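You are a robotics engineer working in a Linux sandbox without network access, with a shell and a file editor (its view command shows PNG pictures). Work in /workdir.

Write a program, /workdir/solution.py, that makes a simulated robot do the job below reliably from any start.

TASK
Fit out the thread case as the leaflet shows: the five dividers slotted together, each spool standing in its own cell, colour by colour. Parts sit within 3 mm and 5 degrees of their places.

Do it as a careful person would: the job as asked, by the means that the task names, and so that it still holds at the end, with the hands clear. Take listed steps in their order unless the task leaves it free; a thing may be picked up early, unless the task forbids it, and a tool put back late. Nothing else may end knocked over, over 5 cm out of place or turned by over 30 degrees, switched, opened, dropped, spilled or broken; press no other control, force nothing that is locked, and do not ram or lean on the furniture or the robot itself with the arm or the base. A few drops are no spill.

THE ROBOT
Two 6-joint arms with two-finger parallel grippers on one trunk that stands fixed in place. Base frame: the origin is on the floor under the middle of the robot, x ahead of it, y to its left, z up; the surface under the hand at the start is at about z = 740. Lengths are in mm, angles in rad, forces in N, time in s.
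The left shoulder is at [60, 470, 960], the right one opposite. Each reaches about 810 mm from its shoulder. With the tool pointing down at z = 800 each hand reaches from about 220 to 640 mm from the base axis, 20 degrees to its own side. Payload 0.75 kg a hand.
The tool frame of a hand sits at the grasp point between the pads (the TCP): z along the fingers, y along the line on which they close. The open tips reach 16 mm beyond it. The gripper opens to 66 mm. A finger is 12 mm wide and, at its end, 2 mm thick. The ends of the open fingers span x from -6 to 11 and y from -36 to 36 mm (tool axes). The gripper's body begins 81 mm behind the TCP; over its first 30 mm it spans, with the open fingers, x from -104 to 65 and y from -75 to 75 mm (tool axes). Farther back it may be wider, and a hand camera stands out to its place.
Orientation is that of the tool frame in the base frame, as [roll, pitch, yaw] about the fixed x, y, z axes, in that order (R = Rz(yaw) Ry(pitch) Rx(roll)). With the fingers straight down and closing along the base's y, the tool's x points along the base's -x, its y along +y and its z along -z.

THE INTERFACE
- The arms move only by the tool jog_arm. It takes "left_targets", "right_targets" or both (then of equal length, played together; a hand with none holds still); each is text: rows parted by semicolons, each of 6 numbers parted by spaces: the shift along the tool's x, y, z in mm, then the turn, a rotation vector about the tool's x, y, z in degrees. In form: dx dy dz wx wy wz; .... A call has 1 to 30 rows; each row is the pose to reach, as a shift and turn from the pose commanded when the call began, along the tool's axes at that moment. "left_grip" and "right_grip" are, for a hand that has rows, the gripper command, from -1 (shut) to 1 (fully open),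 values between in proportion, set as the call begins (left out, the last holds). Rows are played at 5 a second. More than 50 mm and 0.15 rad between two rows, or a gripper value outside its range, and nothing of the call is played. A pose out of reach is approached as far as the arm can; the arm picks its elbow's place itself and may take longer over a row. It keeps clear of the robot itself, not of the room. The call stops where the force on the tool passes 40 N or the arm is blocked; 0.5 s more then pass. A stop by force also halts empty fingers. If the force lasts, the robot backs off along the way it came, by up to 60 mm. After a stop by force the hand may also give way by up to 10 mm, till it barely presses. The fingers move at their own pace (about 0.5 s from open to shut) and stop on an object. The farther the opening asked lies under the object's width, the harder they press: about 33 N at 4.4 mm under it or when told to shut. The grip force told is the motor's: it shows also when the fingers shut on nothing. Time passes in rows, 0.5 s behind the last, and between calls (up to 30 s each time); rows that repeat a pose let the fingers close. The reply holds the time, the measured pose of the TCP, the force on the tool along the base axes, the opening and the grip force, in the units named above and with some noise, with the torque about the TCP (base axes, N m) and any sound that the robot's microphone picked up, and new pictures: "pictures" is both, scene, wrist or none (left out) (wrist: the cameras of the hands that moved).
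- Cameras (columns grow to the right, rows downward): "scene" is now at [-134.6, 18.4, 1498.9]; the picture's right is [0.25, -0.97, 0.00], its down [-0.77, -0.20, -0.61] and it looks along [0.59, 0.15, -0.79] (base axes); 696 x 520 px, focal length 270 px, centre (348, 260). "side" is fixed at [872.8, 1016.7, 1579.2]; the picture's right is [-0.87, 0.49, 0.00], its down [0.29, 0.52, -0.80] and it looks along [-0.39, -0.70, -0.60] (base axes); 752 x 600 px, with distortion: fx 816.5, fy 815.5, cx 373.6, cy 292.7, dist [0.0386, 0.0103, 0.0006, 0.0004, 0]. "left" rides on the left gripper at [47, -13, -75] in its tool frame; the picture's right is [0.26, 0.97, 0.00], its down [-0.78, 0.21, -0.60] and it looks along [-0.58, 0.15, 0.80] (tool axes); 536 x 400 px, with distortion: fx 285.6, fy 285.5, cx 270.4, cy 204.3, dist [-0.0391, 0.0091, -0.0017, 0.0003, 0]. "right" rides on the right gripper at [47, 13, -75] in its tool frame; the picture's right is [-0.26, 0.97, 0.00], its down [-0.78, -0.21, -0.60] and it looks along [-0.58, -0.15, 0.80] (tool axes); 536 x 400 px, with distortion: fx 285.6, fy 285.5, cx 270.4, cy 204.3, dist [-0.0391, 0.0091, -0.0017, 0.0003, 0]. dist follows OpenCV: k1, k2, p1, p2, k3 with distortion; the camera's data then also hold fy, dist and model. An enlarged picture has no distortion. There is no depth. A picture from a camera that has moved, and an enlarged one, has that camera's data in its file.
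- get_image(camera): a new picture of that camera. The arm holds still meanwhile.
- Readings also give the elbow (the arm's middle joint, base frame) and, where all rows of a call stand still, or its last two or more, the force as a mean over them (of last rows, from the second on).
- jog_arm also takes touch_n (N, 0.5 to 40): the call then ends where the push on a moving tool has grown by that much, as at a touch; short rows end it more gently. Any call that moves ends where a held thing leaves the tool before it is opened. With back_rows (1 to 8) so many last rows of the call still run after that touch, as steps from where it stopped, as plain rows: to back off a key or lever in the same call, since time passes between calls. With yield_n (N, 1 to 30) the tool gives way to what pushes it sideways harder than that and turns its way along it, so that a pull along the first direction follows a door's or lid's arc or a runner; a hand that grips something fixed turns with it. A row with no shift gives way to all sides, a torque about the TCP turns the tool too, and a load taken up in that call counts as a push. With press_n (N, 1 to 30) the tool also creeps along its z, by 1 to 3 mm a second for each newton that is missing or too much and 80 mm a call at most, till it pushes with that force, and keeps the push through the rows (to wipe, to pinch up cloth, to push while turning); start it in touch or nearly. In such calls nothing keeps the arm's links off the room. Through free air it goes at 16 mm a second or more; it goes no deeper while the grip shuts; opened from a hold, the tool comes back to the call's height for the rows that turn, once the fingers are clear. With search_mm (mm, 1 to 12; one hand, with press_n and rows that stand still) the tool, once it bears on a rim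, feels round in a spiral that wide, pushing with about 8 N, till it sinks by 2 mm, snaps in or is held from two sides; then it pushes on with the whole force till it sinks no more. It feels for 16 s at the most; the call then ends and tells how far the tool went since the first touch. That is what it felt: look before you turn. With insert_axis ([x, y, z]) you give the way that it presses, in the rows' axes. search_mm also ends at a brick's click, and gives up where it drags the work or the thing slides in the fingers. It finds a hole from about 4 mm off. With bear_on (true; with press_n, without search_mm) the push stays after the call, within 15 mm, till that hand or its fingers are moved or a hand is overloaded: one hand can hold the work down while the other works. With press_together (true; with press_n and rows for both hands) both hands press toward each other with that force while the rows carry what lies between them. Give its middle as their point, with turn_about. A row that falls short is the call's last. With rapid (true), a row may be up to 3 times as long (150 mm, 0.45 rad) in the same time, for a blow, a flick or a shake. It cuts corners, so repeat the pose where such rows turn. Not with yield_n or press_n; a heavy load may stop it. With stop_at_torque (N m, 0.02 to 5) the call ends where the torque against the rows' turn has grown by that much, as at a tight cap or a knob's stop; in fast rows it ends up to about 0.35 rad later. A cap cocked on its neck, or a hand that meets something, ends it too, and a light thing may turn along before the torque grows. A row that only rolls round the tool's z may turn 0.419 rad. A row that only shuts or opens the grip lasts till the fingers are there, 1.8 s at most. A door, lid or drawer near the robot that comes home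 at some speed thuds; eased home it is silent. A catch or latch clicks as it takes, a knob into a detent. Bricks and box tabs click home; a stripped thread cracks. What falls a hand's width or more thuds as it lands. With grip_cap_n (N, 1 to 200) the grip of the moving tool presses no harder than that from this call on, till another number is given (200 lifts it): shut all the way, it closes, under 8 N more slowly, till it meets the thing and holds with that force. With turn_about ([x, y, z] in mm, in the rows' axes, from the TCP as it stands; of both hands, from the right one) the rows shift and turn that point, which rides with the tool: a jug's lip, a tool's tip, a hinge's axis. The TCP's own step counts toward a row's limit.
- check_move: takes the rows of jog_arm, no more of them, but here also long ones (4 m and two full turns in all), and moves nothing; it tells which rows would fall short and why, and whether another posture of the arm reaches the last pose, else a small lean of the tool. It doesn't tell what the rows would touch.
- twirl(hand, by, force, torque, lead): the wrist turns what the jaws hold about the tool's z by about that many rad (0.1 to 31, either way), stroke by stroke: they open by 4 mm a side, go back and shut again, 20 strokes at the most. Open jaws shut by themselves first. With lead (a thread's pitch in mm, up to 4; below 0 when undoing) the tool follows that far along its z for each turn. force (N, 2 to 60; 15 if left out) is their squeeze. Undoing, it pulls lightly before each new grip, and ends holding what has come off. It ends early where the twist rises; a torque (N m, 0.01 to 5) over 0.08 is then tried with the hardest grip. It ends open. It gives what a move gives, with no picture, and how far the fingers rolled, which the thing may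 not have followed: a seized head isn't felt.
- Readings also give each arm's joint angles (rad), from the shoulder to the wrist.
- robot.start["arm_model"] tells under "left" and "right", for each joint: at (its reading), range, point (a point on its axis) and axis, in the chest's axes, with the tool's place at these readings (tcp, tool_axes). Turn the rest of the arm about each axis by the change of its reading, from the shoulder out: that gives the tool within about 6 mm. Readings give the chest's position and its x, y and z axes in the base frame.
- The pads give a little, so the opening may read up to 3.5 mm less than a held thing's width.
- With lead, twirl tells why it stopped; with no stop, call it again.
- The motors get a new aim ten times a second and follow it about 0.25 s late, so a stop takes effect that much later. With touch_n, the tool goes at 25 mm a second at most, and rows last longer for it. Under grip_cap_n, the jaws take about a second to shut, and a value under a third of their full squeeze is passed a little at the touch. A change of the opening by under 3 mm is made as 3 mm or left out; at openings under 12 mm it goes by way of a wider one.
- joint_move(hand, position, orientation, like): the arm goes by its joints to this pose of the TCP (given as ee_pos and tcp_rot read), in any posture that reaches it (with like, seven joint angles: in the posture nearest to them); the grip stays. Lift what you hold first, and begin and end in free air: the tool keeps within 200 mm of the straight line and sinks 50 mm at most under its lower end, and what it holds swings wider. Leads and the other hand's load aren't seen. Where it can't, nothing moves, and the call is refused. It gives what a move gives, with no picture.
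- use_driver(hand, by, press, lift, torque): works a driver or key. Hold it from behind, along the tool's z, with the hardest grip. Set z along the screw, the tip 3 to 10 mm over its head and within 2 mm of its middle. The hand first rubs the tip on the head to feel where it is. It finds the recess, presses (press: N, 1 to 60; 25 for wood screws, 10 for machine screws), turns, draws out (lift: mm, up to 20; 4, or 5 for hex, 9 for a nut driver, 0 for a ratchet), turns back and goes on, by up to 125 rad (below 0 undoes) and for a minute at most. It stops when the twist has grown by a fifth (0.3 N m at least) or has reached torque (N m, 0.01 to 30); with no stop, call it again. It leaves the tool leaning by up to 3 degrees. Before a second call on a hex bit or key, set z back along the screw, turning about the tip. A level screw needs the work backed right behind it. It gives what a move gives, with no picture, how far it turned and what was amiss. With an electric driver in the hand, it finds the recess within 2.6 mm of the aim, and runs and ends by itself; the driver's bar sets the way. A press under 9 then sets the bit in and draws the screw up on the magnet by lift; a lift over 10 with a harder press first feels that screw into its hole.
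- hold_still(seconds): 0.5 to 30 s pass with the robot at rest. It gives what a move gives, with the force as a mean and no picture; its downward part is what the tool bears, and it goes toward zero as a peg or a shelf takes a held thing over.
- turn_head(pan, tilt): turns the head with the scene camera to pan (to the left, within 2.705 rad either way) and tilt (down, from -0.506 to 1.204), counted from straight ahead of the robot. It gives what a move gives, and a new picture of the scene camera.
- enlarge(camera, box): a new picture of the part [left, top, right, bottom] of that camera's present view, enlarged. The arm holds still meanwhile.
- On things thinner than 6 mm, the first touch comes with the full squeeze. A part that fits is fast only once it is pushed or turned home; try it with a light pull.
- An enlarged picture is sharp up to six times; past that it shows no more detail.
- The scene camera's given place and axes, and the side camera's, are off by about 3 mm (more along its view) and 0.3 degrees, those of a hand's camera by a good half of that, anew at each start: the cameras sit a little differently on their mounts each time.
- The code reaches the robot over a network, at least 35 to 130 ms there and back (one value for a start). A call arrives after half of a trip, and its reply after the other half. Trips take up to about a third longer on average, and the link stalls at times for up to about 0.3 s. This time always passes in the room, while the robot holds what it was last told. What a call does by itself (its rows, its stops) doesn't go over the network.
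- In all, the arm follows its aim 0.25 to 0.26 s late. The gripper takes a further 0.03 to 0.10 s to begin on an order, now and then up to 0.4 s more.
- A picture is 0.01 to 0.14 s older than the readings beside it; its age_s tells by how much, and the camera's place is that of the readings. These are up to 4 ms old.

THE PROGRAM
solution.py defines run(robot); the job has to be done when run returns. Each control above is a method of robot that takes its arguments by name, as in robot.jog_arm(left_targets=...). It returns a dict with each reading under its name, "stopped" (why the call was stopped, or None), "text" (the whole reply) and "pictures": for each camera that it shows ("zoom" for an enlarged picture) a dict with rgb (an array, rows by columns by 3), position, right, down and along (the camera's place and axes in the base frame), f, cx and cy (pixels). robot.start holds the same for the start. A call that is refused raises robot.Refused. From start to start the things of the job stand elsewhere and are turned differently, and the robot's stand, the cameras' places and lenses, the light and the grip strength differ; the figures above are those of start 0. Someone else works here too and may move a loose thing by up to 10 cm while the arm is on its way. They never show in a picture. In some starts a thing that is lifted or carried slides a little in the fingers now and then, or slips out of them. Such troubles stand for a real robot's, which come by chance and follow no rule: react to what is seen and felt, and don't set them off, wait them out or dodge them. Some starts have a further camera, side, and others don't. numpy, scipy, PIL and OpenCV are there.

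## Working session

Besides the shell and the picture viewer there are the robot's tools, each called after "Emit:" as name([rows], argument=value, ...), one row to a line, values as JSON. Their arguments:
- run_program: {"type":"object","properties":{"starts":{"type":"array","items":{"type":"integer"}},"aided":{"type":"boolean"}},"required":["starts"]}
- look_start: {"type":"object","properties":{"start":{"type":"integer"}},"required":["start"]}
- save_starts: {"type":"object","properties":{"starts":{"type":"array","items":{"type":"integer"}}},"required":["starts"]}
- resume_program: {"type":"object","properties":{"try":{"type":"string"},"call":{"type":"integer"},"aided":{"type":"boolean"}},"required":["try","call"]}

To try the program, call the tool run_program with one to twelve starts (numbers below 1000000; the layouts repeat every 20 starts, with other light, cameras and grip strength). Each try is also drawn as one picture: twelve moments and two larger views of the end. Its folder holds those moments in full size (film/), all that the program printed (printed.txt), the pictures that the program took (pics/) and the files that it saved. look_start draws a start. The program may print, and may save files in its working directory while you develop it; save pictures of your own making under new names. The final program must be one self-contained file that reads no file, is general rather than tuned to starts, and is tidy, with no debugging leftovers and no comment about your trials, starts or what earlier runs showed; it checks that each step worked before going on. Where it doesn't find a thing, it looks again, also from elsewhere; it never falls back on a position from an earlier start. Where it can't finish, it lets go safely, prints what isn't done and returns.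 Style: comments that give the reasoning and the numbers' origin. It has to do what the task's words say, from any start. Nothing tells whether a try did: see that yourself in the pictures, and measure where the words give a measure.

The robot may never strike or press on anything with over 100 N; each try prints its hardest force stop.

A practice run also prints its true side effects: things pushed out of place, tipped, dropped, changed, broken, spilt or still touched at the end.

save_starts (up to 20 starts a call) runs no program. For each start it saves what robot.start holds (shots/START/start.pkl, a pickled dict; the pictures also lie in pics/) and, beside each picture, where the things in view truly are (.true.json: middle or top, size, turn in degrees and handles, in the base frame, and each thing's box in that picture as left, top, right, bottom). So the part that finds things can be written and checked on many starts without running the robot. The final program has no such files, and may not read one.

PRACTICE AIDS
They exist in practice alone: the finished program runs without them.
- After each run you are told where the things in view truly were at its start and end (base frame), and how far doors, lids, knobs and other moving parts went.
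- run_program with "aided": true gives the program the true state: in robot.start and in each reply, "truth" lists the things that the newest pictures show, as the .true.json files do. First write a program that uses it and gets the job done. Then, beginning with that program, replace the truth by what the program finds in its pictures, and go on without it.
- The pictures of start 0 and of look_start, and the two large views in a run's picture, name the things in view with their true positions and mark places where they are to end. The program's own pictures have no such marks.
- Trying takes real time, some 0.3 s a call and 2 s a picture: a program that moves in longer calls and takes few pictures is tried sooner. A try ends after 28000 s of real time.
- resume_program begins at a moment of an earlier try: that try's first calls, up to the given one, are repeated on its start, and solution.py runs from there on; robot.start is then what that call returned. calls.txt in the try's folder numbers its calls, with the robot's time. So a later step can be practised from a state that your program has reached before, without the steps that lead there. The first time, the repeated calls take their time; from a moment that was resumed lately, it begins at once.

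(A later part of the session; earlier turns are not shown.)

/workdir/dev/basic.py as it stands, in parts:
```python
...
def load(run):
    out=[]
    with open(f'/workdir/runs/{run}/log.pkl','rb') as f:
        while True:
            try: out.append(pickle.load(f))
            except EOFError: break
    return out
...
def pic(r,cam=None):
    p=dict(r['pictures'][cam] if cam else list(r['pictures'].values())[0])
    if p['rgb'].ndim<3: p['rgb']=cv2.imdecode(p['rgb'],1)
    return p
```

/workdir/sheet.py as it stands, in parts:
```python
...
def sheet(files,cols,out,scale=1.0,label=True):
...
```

```bash
cd /workdir && cat src/c_fit.py
```

```text
# ---------------------------------------------------------------------------------------------
# Measuring: the parts' edges are drawn into the pictures and moved until they meet the real ones.
# ---------------------------------------------------------------------------------------------

def tones(rgb):
    r, g, b = np.moveaxis(np.log(rgb + np.float32(6)), -1, 0)     # 6: above the cameras' grain
    return np.stack([(r + g + b) / 3, r - g, g - b], -1)


def likeness(tone, stuff):
    """0..1: how well tones pass for that stuff; long-tailed, since shadows are tinted."""
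    expected = TONE[stuff]
    off = tone - expected
    # The 6 that is added before the log makes a colour paler in deep shade.
    pale = (1 - 6 * np.exp(-tone[..., :1])) / (1 - 6 * np.exp(-expected[..., :1]))
    off[..., 1:] += expected[..., 1:] * (1 - pale)
    return (1 + ((off / TONE_SPREAD[stuff]) ** 2).sum(-1) / 8) ** -3


class Picture:
    def __init__(self, data):
        self.rgb = np.asarray(data["rgb"], np.float32)
        self.size = np.array(self.rgb.shape[1::-1])
        self.focal = np.array([data["f"], data.get("fy", data["f"])])
        self.centre = np.array([data["cx"], data["cy"]]) - PIXEL_ORIGIN
        self.dist = np.array(data.get("dist", np.zeros(5)), float)
        u, _, v = np.linalg.svd(np.c_[data["right"], data["down"], data["along"]])
        self.pose = frame(u @ v, data["position"])
        self.hidden = np.zeros(self.rgb.shape[:2], np.uint8)      # where the robot is in the way

    def project(self, points):
        """The pixels of points in the base frame, and their depths."""
        local = (np.atleast_2d(points) - self.pose[:3, 3]) @ self.pose[:3, :3]
        x, y = (local[:, :2] / np.maximum(local[:, 2:], 1)).T
        k1, k2, p1, p2, k3 = self.dist
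        r2 = np.minimum(x * x + y * y, 2)
        gain = 1 + r2 * (k1 + r2 * (k2 + r2 * k3)) + 2 * np.clip(p1 * y + p2 * x, -0.01, 0.01)
        return np.c_[x * gain + p2 * r2, y * gain + p1 * r2] * self.focal + self.centre, local[:, 2]

    def rays(self, pixels):
        flat = (np.reshape(pixels, (-1, 1, 2)) - self.centre) / self.focal
        flat = cv2.undistortPoints(flat, np.eye(3), self.dist)[:, 0]
        return unit(np.c_[flat, np.ones(len(flat))]) @ self.pose[:3, :3].T

    def shows(self, pixels):
        cell = np.clip(np.round(pixels), 0, self.size - 1).astype(int)
        inside = ((pixels > 1) & (pixels < self.size - 2)).all(-1)
        return inside & (self.hidden[cell[..., 1], cell[..., 0]] == 0)

    def colours(self, pixels):
        return cv2.remap(self.rgb, pixels.astype(np.float32), None, cv2.INTER_LINEAR,
                         borderMode=cv2.BORDER_REPLICATE)

    def hide(self, corners):
        """Leave out what lies behind the convex hull of these points."""
        pixels, depth = self.project(corners)
        if (depth > 1).sum() > 2:
            hull = cv2.convexHull(np.clip(pixels[depth > 1], -9000, 9000).astype(np.int32))
            cv2.fillConvexPoly(self.hidden, hull, 1)


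PIXEL_ORIGIN = 0.5


def cast(bodies, eye, rays):
    """What each ray meets first: distance, stuff, and a number for the face (-1: the table)."""
    distance = np.full(len(rays), np.inf)
    stuff, face = np.full(len(rays), STUFF["table"]), np.full(len(rays), -1)
    for number, body in enumerate(bodies):
        middle = body.middle - eye
        near = np.flatnonzero(middle @ middle - (rays @ middle) ** 2 < body.shape.radius ** 2)
        if len(near):
            hit = body.shape.cast(carry(inv(body.pose), eye), rays[near] @ body.pose[:3, :3])
            first = hit[0] < distance[near]
            near = near[first]
            distance[near], stuff[near] = hit[0][first], hit[1][first]
            face[near] = hit[2][first] + 100 * number
    return distance, stuff, face


class Edges:
    """Points on the edges of a body that a picture should show, each with the places across
    the edge where the picture has a step between the two colours that are to be expected."""

    CHOICES = 4

    def __init__(self, picture, body, bodies, reach, spacing):
        self.picture, self.body = picture, body
        self.count = 0
        eye = picture.pose[:3, 3]
        step = spacing * max(norm(body.middle - eye) - body.shape.radius / 2, 70) / picture.focal[0]
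        local, ways = body.shape.outline(carry(inv(body.pose), eye), step)
        points = carry(body.pose, local)
        pixels, depth = picture.project(points)
        keep = np.flatnonzero(picture.shows(pixels) & (depth > 30))
        sight = points[keep] - eye
        keep = keep[cast(bodies, eye, unit(sight))[0] > norm(sight, axis=1) - 1]
        if not len(keep):
            return
        along = picture.project(carry(body.pose, local[keep] + 0.1 * ways[keep]))[0] - pixels[keep]
        across = unit(along)[:, ::-1] * (1, -1)
        # Edges seen end on, or shared by two boxes, would count many times over.
        slant = np.round(heading(across.T) / (np.pi / 4)).astype(int) % 4
        cell = (pixels[keep] / (0.7 * spacing)).astype(int)
        sides = pixels[keep, None] + across[:, None] * np.array([-2.5, -0.4, 0.4, 2.5])[:, None]
        _, stuff, face = (a.reshape(-1, 4) for a in cast(bodies, eye, picture.rays(sides)))
        crease = stuff[:, 1] == stuff[:, 2]
        good = (stuff[:, 0] == stuff[:, 1]) & (stuff[:, 2] == stuff[:, 3])
        good &= ~crease | ((face[:, 1] != face[:, 2]) & (face[:, 0] == face[:, 1])
                           & (face[:, 2] == face[:, 3]) & (reach < 2))
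        good &= (stuff != STUFF["brass"]).all(1) & picture.shows(sides).all(1)
        good = np.flatnonzero(good)
        good = good[np.unique(((cell[:, 0] * 1000 + cell[:, 1]) * 4 + slant)[good], return_index=True)[1]]
        keep, self.count = keep[good], len(good)
        if self.count:
            self.local, self.pixels, self.across = local[keep], pixels[keep], across[good]
            self.crease = crease[good]
            self.reach = np.clip(reach * picture.focal[0] / depth[keep], 2.5, 90)
            self.search(stuff[good, 1, None], stuff[good, 2, None])

    def search(self, before, behind):
        half = int(self.reach.max()) + 4
        offsets = np.arange(-half, half + 1)
        line = self.pixels[:, None] + self.across[:, None] * offsets[:, None]
        aside = self.across[:, None, ::-1] * (1.2, -1.2)
        rgb = sum(self.picture.colours(line + k * aside) for k in (-1, 0, 1)) / 3
        slope = norm(rgb[:, 2:] - rgb[:, :-2], axis=2)
        left, mid, right = slope[:, :-2], slope[:, 1:-1], slope[:, 2:]
        seen = self.picture.shows(line)
        peak = (mid >= left) & (mid > right) & (mid > 5) & seen[:, :-4] & seen[:, 4:]
        row, at = np.nonzero(peak & (abs(offsets[2:-2]) <= self.reach[:, None]))
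        a, b = tones(rgb[row, at]), tones(rgb[row, at + 4])
        before, behind = before[row, 0], behind[row, 0]
        a_fits, b_fits = likeness(a, before), likeness(b, behind)
        # A shadow's edge has the same stuff on both sides, and a wrong edge has them swapped.
        rivals = (a_fits + likeness(a, behind)) * (b_fits + likeness(b, before))
        score = np.where(before == behind, 0.5, a_fits * b_fits / rivals) * (a_fits * b_fits) ** 0.25
        weight = np.zeros(mid.shape)
        weight[row, at] = score * (1 - np.exp(-((a - b) ** 2).sum(1) / 0.2 ** 2))
        place = offsets[2:-2] + 0.5 * (right - left) / np.maximum(2 * mid - left - right, 1e-3)
        best = np.argsort(-weight, axis=1)[:, :self.CHOICES]
        self.weight = np.take_along_axis(weight, best, 1)
        self.place = np.where(self.weight > 0, np.take_along_axis(place, best, 1), 0)

    def slopes(self, freedoms):
        """How many pixels each point moves across its edge for a unit of each freedom."""
        points = carry(self.body.pose, self.local)
        here = self.picture.project(points)[0]
        pull = np.stack([((self.picture.project(points + 0.01 * axis)[0] - here)
                          * self.across).sum(1) / 0.01 for axis in (X, Y, Z)], 1)
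        return np.hstack([((self.body in f.things) - (self.picture in f.things))
                          * np.c_[pull, np.cross(points - f.about, pull)] @ f.basis
                          for f in freedoms])


class Freedom:
    """Bodies and pictures that may move as one. The doubt about where they are is given as
    mm along and degrees about the axes of a frame."""

    def __init__(self, things, axes, mm, degrees):
        self.things, self.about = things, axes[:3, 3].copy()
        spread = np.r_[np.broadcast_to(mm, 3), np.broadcast_to(degrees, 3) * DEG]
        self.basis = (np.kron(np.eye(2), axes[:3, :3]) * spread)[:, spread > 0]
        self.spread = None          # after a fit: the covariance of the twist


class Fit:
    """Moves things within their freedoms until the bodies' edges lie on those in the pictures.
    looks pairs each picture with the bodies to look for in it; bodies are all that may be in
    the way or behind; reach is how far (mm) an edge may be from where it is expected."""

    def __init__(self, looks, bodies, freedoms, reach, guesses=1):
        sizes = [f.basis.shape[1] for f in freedoms]
        parts = [slice(end - size, end) for size, end in zip(sizes, np.cumsum(sizes))]
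        self.moved, self.edges = np.zeros(sum(sizes)), []
        spread = np.eye(sum(sizes))
        reaches = [reach / 2.5 ** k for k in range(6) if reach / 2.5 ** k > 1.5] + [1.0]
        for reach in reaches:
            spacing = 9 if reach > 4 else 5
            self.edges = [edges for picture, wanted in looks for body in wanted
                          if (edges := Edges(picture, body, bodies, reach, spacing)).count]
            if not self.edges:
                break
            step, spread = self.solve(freedoms, guesses if reach == reaches[0] else 1)
            self.moved += step
            for freedom, part in zip(freedoms, parts):
                twist = freedom.basis @ step[part]
                for thing in freedom.things:
                    thing.pose = twisted(thing.pose, twist, freedom.about)
                freedom.about += twist[:3]
        for freedom, part in zip(freedoms, parts):
            freedom.spread = freedom.basis @ spread[part, part] @ freedom.basis.T

    def solve(self, freedoms, guesses):
        """Weighted least squares with soft matches that are drawn in step by step."""
        slopes = np.vstack([edges.slopes(freedoms) for edges in self.edges])
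        place, weight, reach = (np.concatenate([getattr(edges, name) for edges in self.edges])
                                for name in ("place", "weight", "reach"))
        size = slopes.shape[1]

        def match(step, blur):
            share = weight * np.exp(-0.5 * ((place - (slopes @ step)[:, None]) / blur[:, None]) ** 2)
            total = share.sum(1)
            return (share * place).sum(1) / (total + 1e-12), total / (total + 0.08)

        starts = np.random.default_rng(0).normal(size=(guesses, size))
        starts *= 0.4 / np.sqrt(((slopes @ starts.T / reach[:, None]) ** 2).mean() + 0.16)
        starts[0] = 0
        found = []
        for step in starts:
            for part in (0.5, 0.35, 0.25, 0.2, 0.15, 0.12, 0.1, 0.1)[2 * bool(step.any()):]:
                blur = np.maximum(reach * part, 0.7)
                aim, trust = match(step, blur)
                # Neighbouring points share their errors: about six count as one.
                rows = slopes.T * (trust / (6 * blur ** 2))
                spread = inv(rows @ slopes + np.eye(size))
                step = spread @ (rows @ aim - self.moved)
            found.append((trust.sum() - ((self.moved + step) ** 2).sum(), step, spread, trust))
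        _, step, spread, trust = max(found, key=lambda result: result[0])
        ends = np.cumsum([edges.count for edges in self.edges])
        for edges, part in zip(self.edges, np.split(trust, ends)):
            edges.met = part > 0.4
        return step, spread

    def support(self, body=None, picture=None):
        """The share of the expected outline that was found, and the number of points found."""
        met = [edges.met[~edges.crease] for edges in self.edges
               if body in (None, edges.body) and picture in (None, edges.picture)]
        met = np.concatenate(met + [[]])
        return met.sum() / (len(met) + 3), int(met.sum())
```

```bash
cd /workdir && cat dev/basic.py dev/util.py solution.py sheet.py
```

```text
import numpy as np, pickle, time, cv2
from scipy.spatial.transform import Rotation as Rot
class Rec:
    def __init__(s,robot):
        s._r=robot; s.start=robot.start; s.Refused=robot.Refused; s._f=open('log.pkl','wb'); s.n=0
        s._dump('start',{},robot.start,0)
    def _dump(s,name,kw,r,dt):
        d={k:v for k,v in r.items() if k!='pictures'}
        d['pictures']={c:{k:(v if k!='rgb' else cv2.imencode('.png',v,[cv2.IMWRITE_PNG_COMPRESSION,1])[1]) for k,v in p.items()} for c,p in r.get('pictures',{}).items()}
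        pickle.dump((s.n,name,kw,d,dt),s._f); s._f.flush()
    def note(s,**kw):
        pickle.dump((s.n,'note',kw,{},0),s._f); s._f.flush()
    def __getattr__(s,name):
        def f(**kw):
            t=time.time()
            try: r=getattr(s._r,name)(**kw)
            except s.Refused as e:
                s.n+=1; s._dump(name,kw,{'refused':str(e)},time.time()-t); raise
            s.n+=1; s._dump(name,kw,r,time.time()-t); s.last=r; return r
        return f
def load(run):
    out=[]
    with open(f'/workdir/runs/{run}/log.pkl','rb') as f:
        while True:
            try: out.append(pickle.load(f))
            except EOFError: break
    return out
def T(R=np.eye(3),p=(0,0,0)):
    M=np.eye(4); M[:3,:3]=R; M[:3,3]=p; return M
def rv(v): return Rot.from_rotvec(v).as_matrix()
def Rz(d): return rv([0,0,np.radians(d)])
def Ry(d): return rv([0,np.radians(d),0])
def Rx(d): return rv([np.radians(d),0,0])
DOWN=np.diag([-1.,1,-1])
def meas(r,h): return T(Rot.from_euler('xyz',r[h+'_tcp_rot']).as_matrix(),r[h+'_ee_pos'])
inv=np.linalg.inv
class Arm:
    def __init__(s,robot,h): s.r=robot; s.h=h; s.cmd=meas(robot.start,h); s.last=robot.start
    def jm(s,P):
        s.last=s.r.joint_move(hand=s.h,position=[float(x) for x in P[:3,3]],orientation=[float(x) for x in Rot.from_matrix(P[:3,:3]).as_euler('xyz')]); s.cmd=P.copy(); return s.last
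    def rows(s,Ps,grip=None,**kw):
        I=inv(s.cmd); rows=[]
        for P in Ps:
            D=I@P; rows.append(' '.join('%.3f'%x for x in np.r_[D[:3,3],Rot.from_matrix(D[:3,:3]).as_rotvec(degrees=True)]))
        kw[s.h+'_targets']='; '.join(rows)
        if grip is not None: kw[s.h+'_grip']=float(np.clip(grip/33-1,-1,1))
        s.last=s.r.jog_arm(**kw); s.cmd=Ps[-1].copy(); return s.last
    def go(s,P,step=30,hold=0,**kw):
        d=P[:3,3]-s.cmd[:3,3]; w=Rot.from_matrix(P[:3,:3]@s.cmd[:3,:3].T).as_rotvec()
        n=int(max(1,np.ceil(np.linalg.norm(d)/step),np.ceil(np.linalg.norm(w)/0.14)))
        Ps=[T(rv(w*k/n)@s.cmd[:3,:3],s.cmd[:3,3]+d*k/n) for k in range(1,n+1)]+[P]*hold
        return s.rows(Ps,**kw)
    @property
    def m(s): return meas(s.last,s.h)
def thing(r,name): return [t for t in r['truth'] if name in t['name']]
def case_T(r):
    t=thing(r,'case')[0]; R=Rz(t['yaw']); return T(R,np.array(t['centre'])+R@[0,9,-21])
class Kin:
    def __init__(s,start,h):
        m=start['arm_model'][h]; J=[0,1,3,4,5,6]
        s.at=np.array(m['at'])[J]; s.pt=np.array(m['point'])[J]+[0,0,960]; a=np.array(m['axis'])[J]; s.ax=a/np.linalg.norm(a,axis=1)[:,None]
        s.rng=np.array(m['range'])[J]
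        u,_,v=np.linalg.svd(np.array(m['tool_axes']).T); s.M=T(u@v,np.array(m['tcp'])+[0,0,960])
    def fk(s,q,jac=False):
        A=np.eye(4); ax=[];pt=[]
        for j in range(6):
            ax.append(A[:3,:3]@s.ax[j]); pt.append(A[:3,:3]@s.pt[j]+A[:3,3])
            R=rv(s.ax[j]*(q[j]-s.at[j])); A=A@T(R,s.pt[j]-R@s.pt[j])
        A=A@s.M
        if not jac: return A
        ax=np.array(ax); return A,np.vstack([np.cross(ax,A[:3,3]-np.array(pt)).T,ax.T])
    def ik(s,P,q):
        q=np.array(q,float)
        for i in range(30):
            A,J=s.fk(q,True); e=np.r_[P[:3,3]-A[:3,3],Rot.from_matrix(P[:3,:3]@A[:3,:3].T).as_rotvec()]
            d=np.linalg.solve(J,e); q+=d*min(1,.4/max(1e-9,abs(d).max()))
            if abs(d).max()<1e-7: break
        return q
def joints(r,h): return np.array(r[h+'_joint angles'])[[0,1,3,4,5,6]]

def pic(r,cam=None):
    p=dict(r['pictures'][cam] if cam else list(r['pictures'].values())[0])
    if p['rgb'].ndim<3: p['rgb']=cv2.imdecode(p['rgb'],1)
    return p
import os; os.environ['OPENBLAS_NUM_THREADS']='1'
import sys; sys.path[:0]=['/workdir/dev','/workdir']
import basic, sol, time, pickle
from basic import load,pic,meas,Kin,joints,case_T,thing
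from sol import *
from sheet import sheet
from plot import plot
np.set_printoptions(precision=2,suppress=True,linewidth=200)
def draw(p,edges,scale=2,crop=None):
    im=p.rgb[...,::-1].copy(); im=255*(im/255)**.75; im[p.hidden>0]=im[p.hidden>0]*.6+(70,0,0)
    im=cv2.resize(im.astype(np.uint8),None,fx=scale,fy=scale,interpolation=cv2.INTER_CUBIC)
    for e in edges:
        if e.picture is not p or not e.count: continue
        px=p.project(carry(e.body.pose,e.local))[0]
        for u,m,c in zip(px,getattr(e,'met',np.ones(e.count,bool)),e.crease):
            cv2.circle(im,tuple(int(v*16) for v in (u+.5)*scale-.5),20,((255,255,0) if c else (0,255,0)) if m else (0,0,255),-1,cv2.LINE_AA,4)
    if crop is not None: im=im[int(crop[1]*scale):int(crop[3]*scale),int(crop[0]*scale):int(crop[2]*scale)]
    return im
def tw(A,B): t=twist_to(A,B); t[3:]/=DEG; return t
def hide_fingers(p,tool,w):
    for s in(-1,1):
        for rings in (((17.5,6.5,3),(-46,22,27)),((-43,27,26),(-52,31,27),(-62,30,30),(-70,25,40))):
            p.hide(carry(tool,[(sx*x,s*(w/2+y),z) for z,x,t in rings for sx in(-1,1) for y in(-1.5,t)]))
def edge_resid(fits,fold=(1,1,0),minn=25,name=None,reach=1.9):
    """mean 3D offset of each class of box edges"""
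    from collections import defaultdict
    D=defaultdict(list)
    for p,body,bodies in fits:
        e=Edges(p,body,bodies,reach,3)
        if not e.count: continue
        J=e.slopes([Freedom([body],body.pose,1,0)]); k=(e.weight*np.exp(-.5*(e.place/e.reach[:,None])**2)).argmax(1); i=np.arange(e.count)
        vals=[np.unique(np.round(np.r_[body.shape.low[:,a],body.shape.high[:,a]].astype(float),2)) for a in range(3)]
        for l,j,s,w,c in zip(e.local,J,e.place[i,k],e.weight[i,k],e.crease):
            if w<.15: continue
            ax=abs(j).argmin(); sg=np.where(np.array(fold)>0,np.sign(l)+(l==0),1)
            key=tuple('*' if a==ax else round(float(l[a]*sg[a]),1) for a in range(3))
            D[key].append(np.r_[j*sg,s,c])
    for key in sorted(D,key=str):
        A=np.array(D[key])
        if len(A)<minn: continue
        w=np.ones(len(A))
        for it in range(8):
            H=(A[:,:3].T*w)@A[:,:3]+np.eye(3)*3; x=np.linalg.solve(H,(A[:,:3].T*w)@A[:,3]); r=A[:,3]-A[:,:3]@x; w=1/(1+(r/.7)**2)
        print(key,len(A),'crease %.1f'%A[:,4].mean(),'off',x,'mad px %.2f'%np.median(abs(r)))
def grav(K,q):
    A,J=K.fk(q,True); ax=J[3:].T; tau=np.zeros(6); B=np.eye(4); pts=[]
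    for j in range(6):
        pts.append(B[:3,:3]@K.pt[j]+B[:3,3]); R=basic.rv(K.ax[j]*(q[j]-K.at[j])); B=B@basic.T(R,K.pt[j]-R@K.pt[j])
    for m,P,last in ((1.3,pts[2],2),(1.0,pts[4],3),(.9,A[:3,3]-110*A[:3,2],5)):
        for j in range(last): tau[j]+=np.cross(P-pts[j],[0,0,-9.81*m/1000])@ax[j]
    return tau
import sys; sys.path.insert(0,'/workdir/dev')
from basic import *
def proj(p,X):
    d=np.atleast_2d(np.asarray(X,float))-p['position']; z=d@p['along']
    return np.c_[p['cx']+p['f']*(d@p['right'])/z,p['cy']+p['f']*(d@p['down'])/z]
def run(robot):
    r=Rec(robot); A={h:Arm(r,h) for h in ('left','right')}
    C=case_T(r.start); c=C[:3,3]
    div=np.mean([t['centre'] for t in thing(r.start,'divider')],0); S=[t['centre'] for t in thing(r.start,'spool')]; sp=np.array(S[3])
    park={'left':T(DOWN,[200,640,1050]),'right':T(DOWN,[150,-700,1050])}
    for h in A: A[h].jm(park[h])
    p=r.turn_head(pan=0,tilt=0.9)['pictures']['scene']
    def zoom(X,w):
        u=proj(p,X)[0]; k=w*p['f']/np.linalg.norm(np.array(X)-p['position'])
        r.enlarge(camera='scene',box=[int(u[0]-k),int(u[1]-k*.75),int(u[0]+k),int(u[1]+k*.75)])
    zoom(c+[0,0,20],200); zoom(div,220)
    u=proj(p,[[x,y,z] for x in (220,800) for y in (-600,-30) for z in (740,810)]); r.enlarge(camera='scene',box=[int(v) for v in np.r_[u.min(0),u.max(0)]])
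    zoom([740,-30,850],380)
    for h,sg,V in (('left',1,[(c,-40,-10,300),(div,0,10,280)]),('right',-1,[(c,40,-10,300),(sp+[100,0,0],10,0,330),(sp+[0,0,0],10,10,210),([260,sp[1],770],170,5,300)])):
        a=A[h]
        for k,(tgt,yaw,tilt,d) in enumerate(V):
            for extra in range(0,50,5):
                R=Rz(yaw)@DOWN@Ry(tilt-extra); cam=tgt-R@np.array([-.33,0,.94])*d; P=T(R,cam-R@[47,0,-75])
                if np.linalg.norm(P[:3,3]-200*R[:,2]-[60,470*sg,960])<590: break
            try:
                a.jm(P); a.rows([P],pictures='wrist')
                if h=='right' and k==2: r.enlarge(camera=h,box=[180,0,360,135]); r.enlarge(camera=h,box=[180,130,360,265])
            except robot.Refused as e: print(h,k,e)
        if h=='left': a.jm(park[h])
import cv2,numpy as np,sys
def sheet(files,cols,out,scale=1.0,label=True):
    ims=[cv2.imread(f) if isinstance(f,str) else f for f in files]
    h=max(i.shape[0] for i in ims);w=max(i.shape[1] for i in ims)
    rows=(len(ims)+cols-1)//cols
    S=np.zeros((rows*h,cols*w,3),np.uint8)
    for k,i in enumerate(ims):
        r,c=divmod(k,cols);S[r*h:r*h+i.shape[0],c*w:c*w+i.shape[1]]=i
        if label and isinstance(files[k],str): cv2.putText(S,files[k][-32:],(c*w+3,r*h+14),0,0.45,(0,255,255),1)
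    if scale!=1: S=cv2.resize(S,None,fx=scale,fy=scale,interpolation=cv2.INTER_AREA if scale<1 else cv2.INTER_CUBIC)
    cv2.imwrite(out,S)
if __name__=='__main__':
    sheet(sys.argv[4:],int(sys.argv[2]),sys.argv[1],float(sys.argv[3]))
```

```bash
cd /workdir && ls runs && rm -f v/*.png && cat > dev/s1.py <<'E'
from util import *
runs=[f'006_start{k}' for k in range(20,30)]+[f'007_start{k}' for k in range(30,40)]
L=load(runs[0])
for n,name,kw,r,dt in L: print(n,name,list(r.get('pictures',{})),r.get('refused'))
ims=[]
for run in runs:
    L=load(run)
    ims.append(pic(L[7][3])['rgb'][...,::-1])
sheet(ims[:12],4,'/workdir/v/a.png',0.7); sheet(ims[12:],4,'/workdir/v/b.png',0.7)
E
cd dev && python s1.py
```

```text
002_start0
002_start1
003_start0
004_start10
004_start6
005_start6
006_start20
006_start21
006_start22
006_start23
006_start24
006_start25
006_start26
006_start27
006_start28
006_start29
007_start30
007_start31
007_start32
007_start33
007_start34
007_start35
007_start36
007_start37
007_start38
007_start39
0 start ['scene', 'right', 'left', 'side'] None
1 joint_move [] None
2 joint_move [] None
3 turn_head ['scene'] None
4 enlarge ['zoom'] None
5 enlarge ['zoom'] None
6 enlarge ['zoom'] None
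7 enlarge ['zoom'] None
8 joint_move [] None
9 jog_arm ['left'] None
10 joint_move [] None
11 jog_arm ['left'] None
12 joint_move [] None
13 joint_move [] None
14 jog_arm ['right'] None
15 joint_move [] None
16 jog_arm ['right'] None
17 joint_move [] None
18 jog_arm ['right'] None
19 enlarge ['zoom'] None
20 enlarge ['zoom'] None
21 joint_move [] None
22 jog_arm ['right'] None
```

View /workdir/v/a.png

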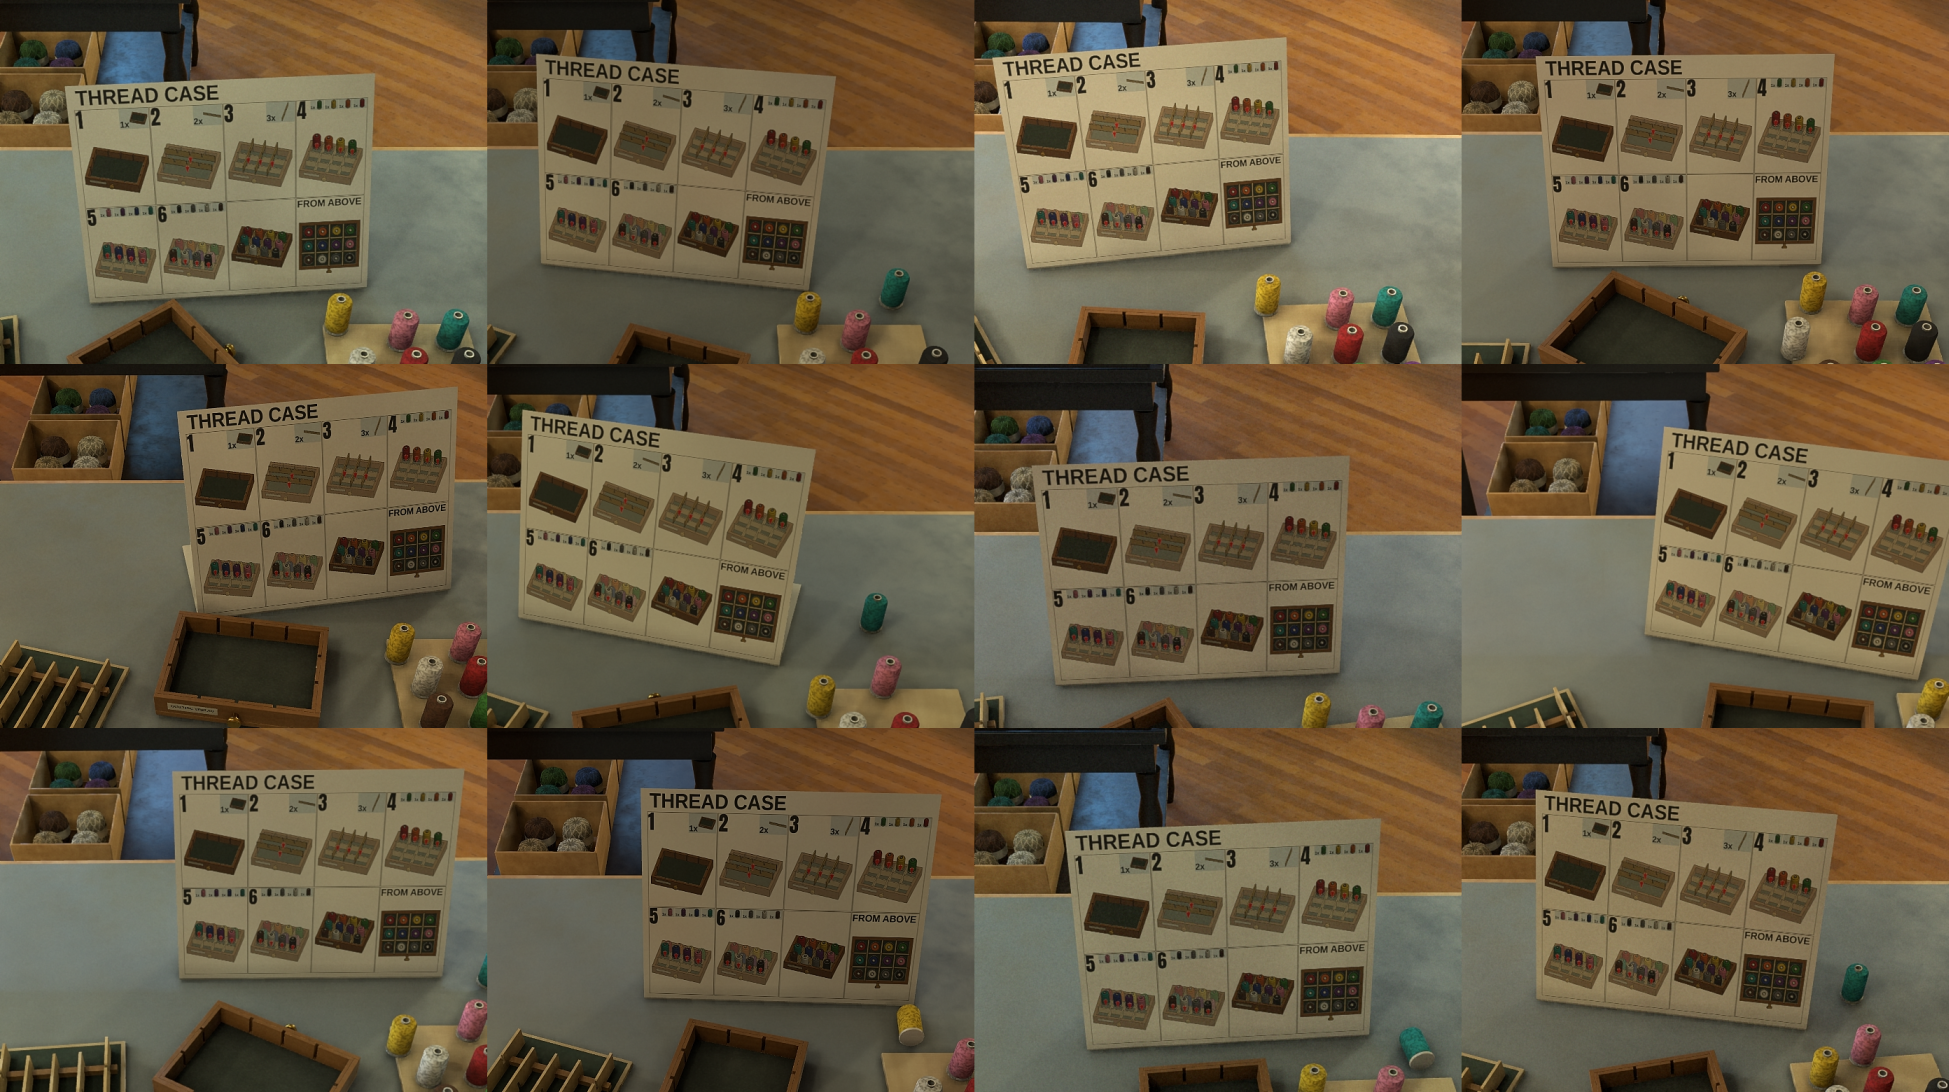

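```bash
cd /workdir && rm -f v/*.png && cat > dev/s1.py <<'E'
from util import *
runs=[f'006_start{k}' for k in range(20,30)]+[f'007_start{k}' for k in range(30,40)]
ims=[];sp=[]
sift=cv2.SIFT_create(); ref=None
for run in runs:
    L=load(run)
    im=pic(L[7][3])['rgb'][...,::-1]
    k,d=sift.detectAndCompute(im,None)
    if ref is None:
        m=np.zeros(im.shape[:2],np.uint8); m[130:400,130:520]=1
        ref=sift.detectAndCompute(im,m)
    M=[a for a,b in cv2.BFMatcher().knnMatch(d,ref[1],k=2) if a.distance<.75*b.distance]
    H,_=cv2.findHomography(np.float32([k[a.queryIdx].pt for a in M]),np.float32([ref[0][a.trainIdx].pt for a in M]),cv2.RANSAC,2)
    w=cv2.warpPerspective(im,np.array([[2.5,0,-415*2.5],[0,2.5,-305*2.5],[0,0,1]])@H,(270,230),flags=cv2.INTER_CUBIC).astype(float)
    ims.append(np.clip(w*300/np.percentile(w,90,axis=(0,1)),0,255).astype(np.uint8))
    sp.append(pic(L[6][3])['rgb'][...,::-1])
sheet(ims,5,'/workdir/v/a.png',1); sheet(sp,5,'/workdir/v/b.png',0.55)
print(sp[0].shape)
E
cd dev && python s1.py
```

```text
(520, 696, 3)
```

View /workdir/v/a.png

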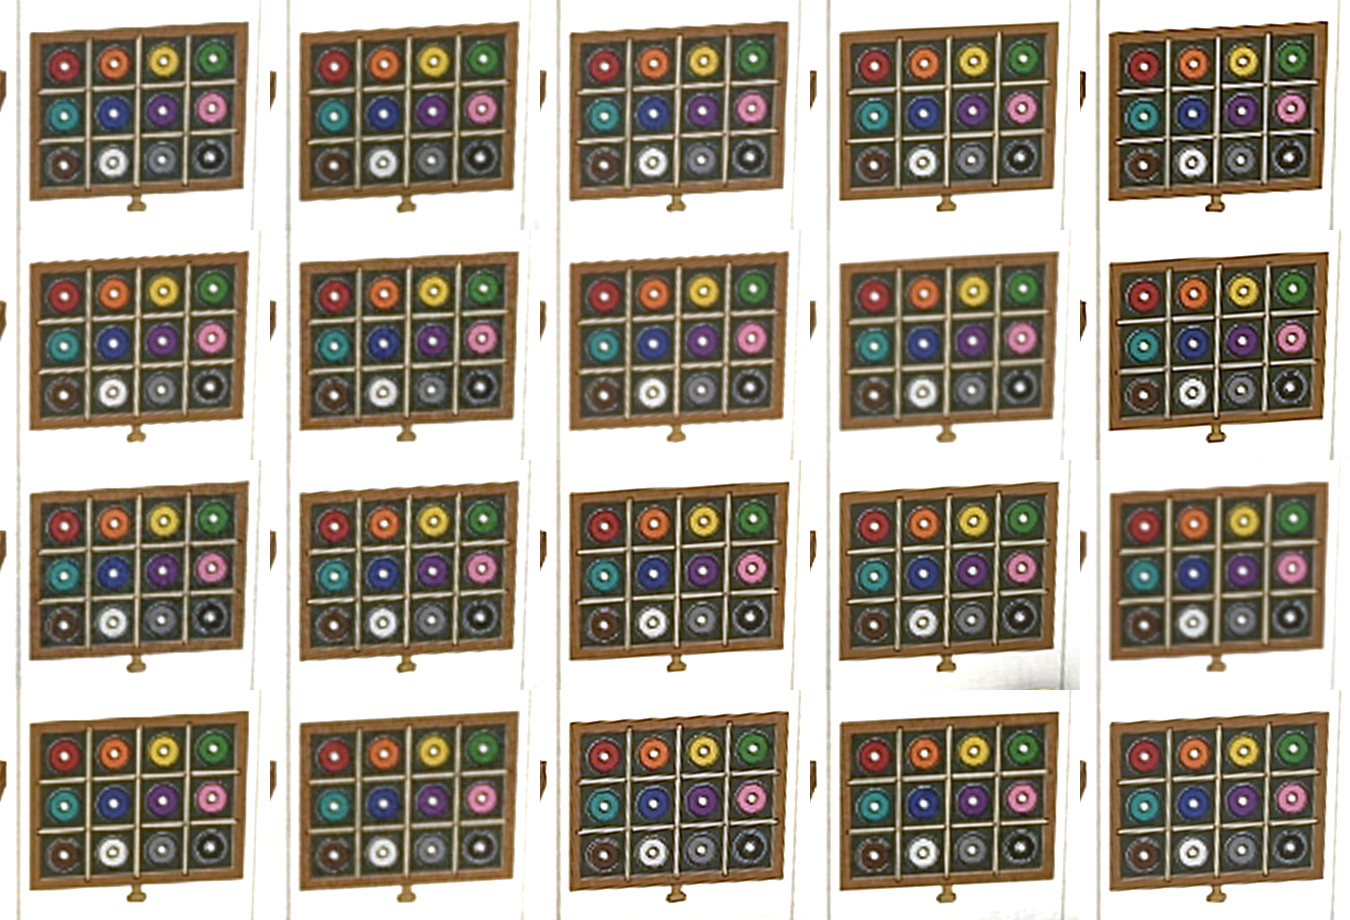

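View /workdir/v/b.png

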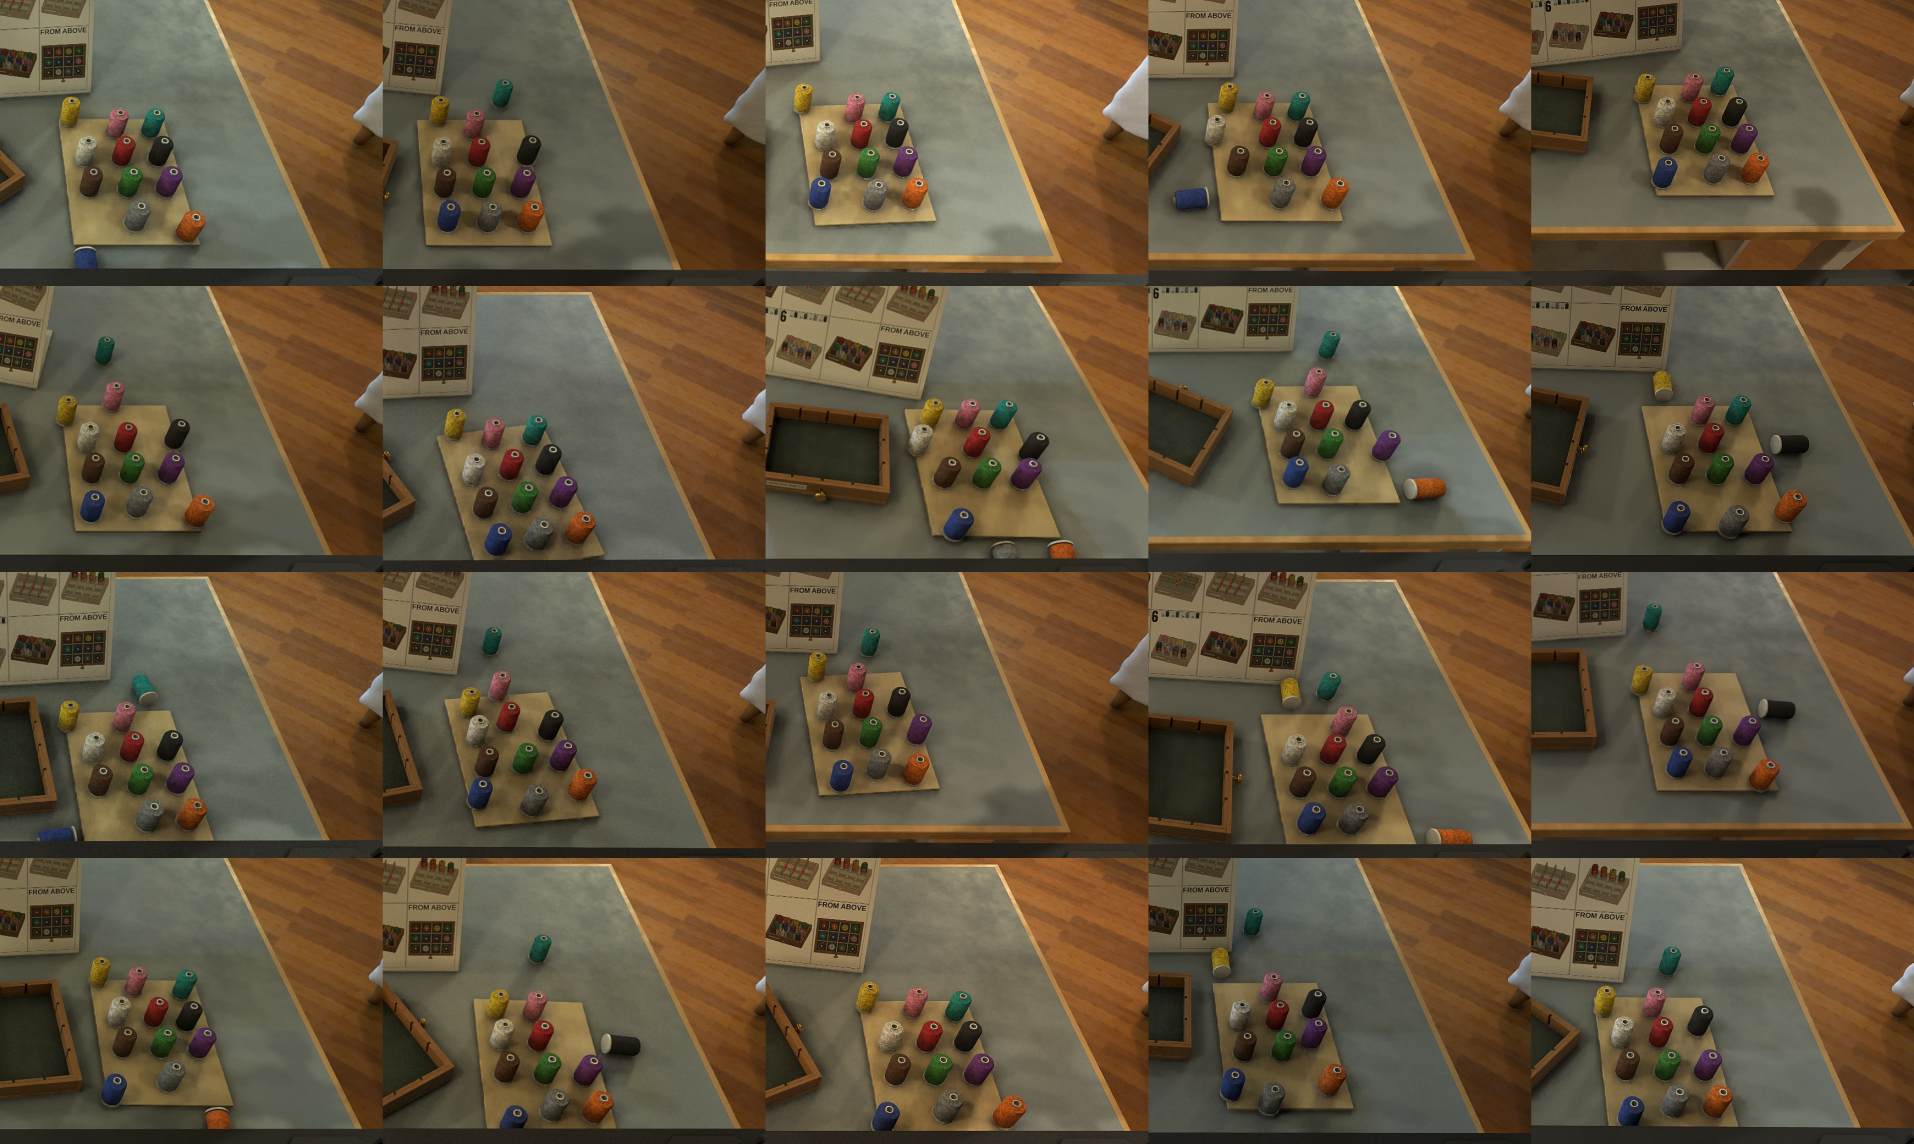

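```bash
cd /workdir && rm -f v/*.png && cat > dev/s1.py <<'E'
from util import *
def g(im): return (255*(im[...,::-1]/255)**.75).astype(np.uint8)
L=load('006_start27')
ims=[g(pic(L[k][3])['rgb']) for k in (11,16,18,19,20,22)]
L=load('006_start20')
ims+=[g(pic(L[k][3])['rgb']) for k in (22,)]
ims+=[cv2.resize(g(pic(L[0][3],'side')['rgb']),(500,400)),cv2.resize(g(pic(L[3][3])['rgb']),(536,400))]
sheet(ims,3,'/workdir/v/a.png',1.1)
E
cd dev && python s1.py
```

```text
(no output)
```

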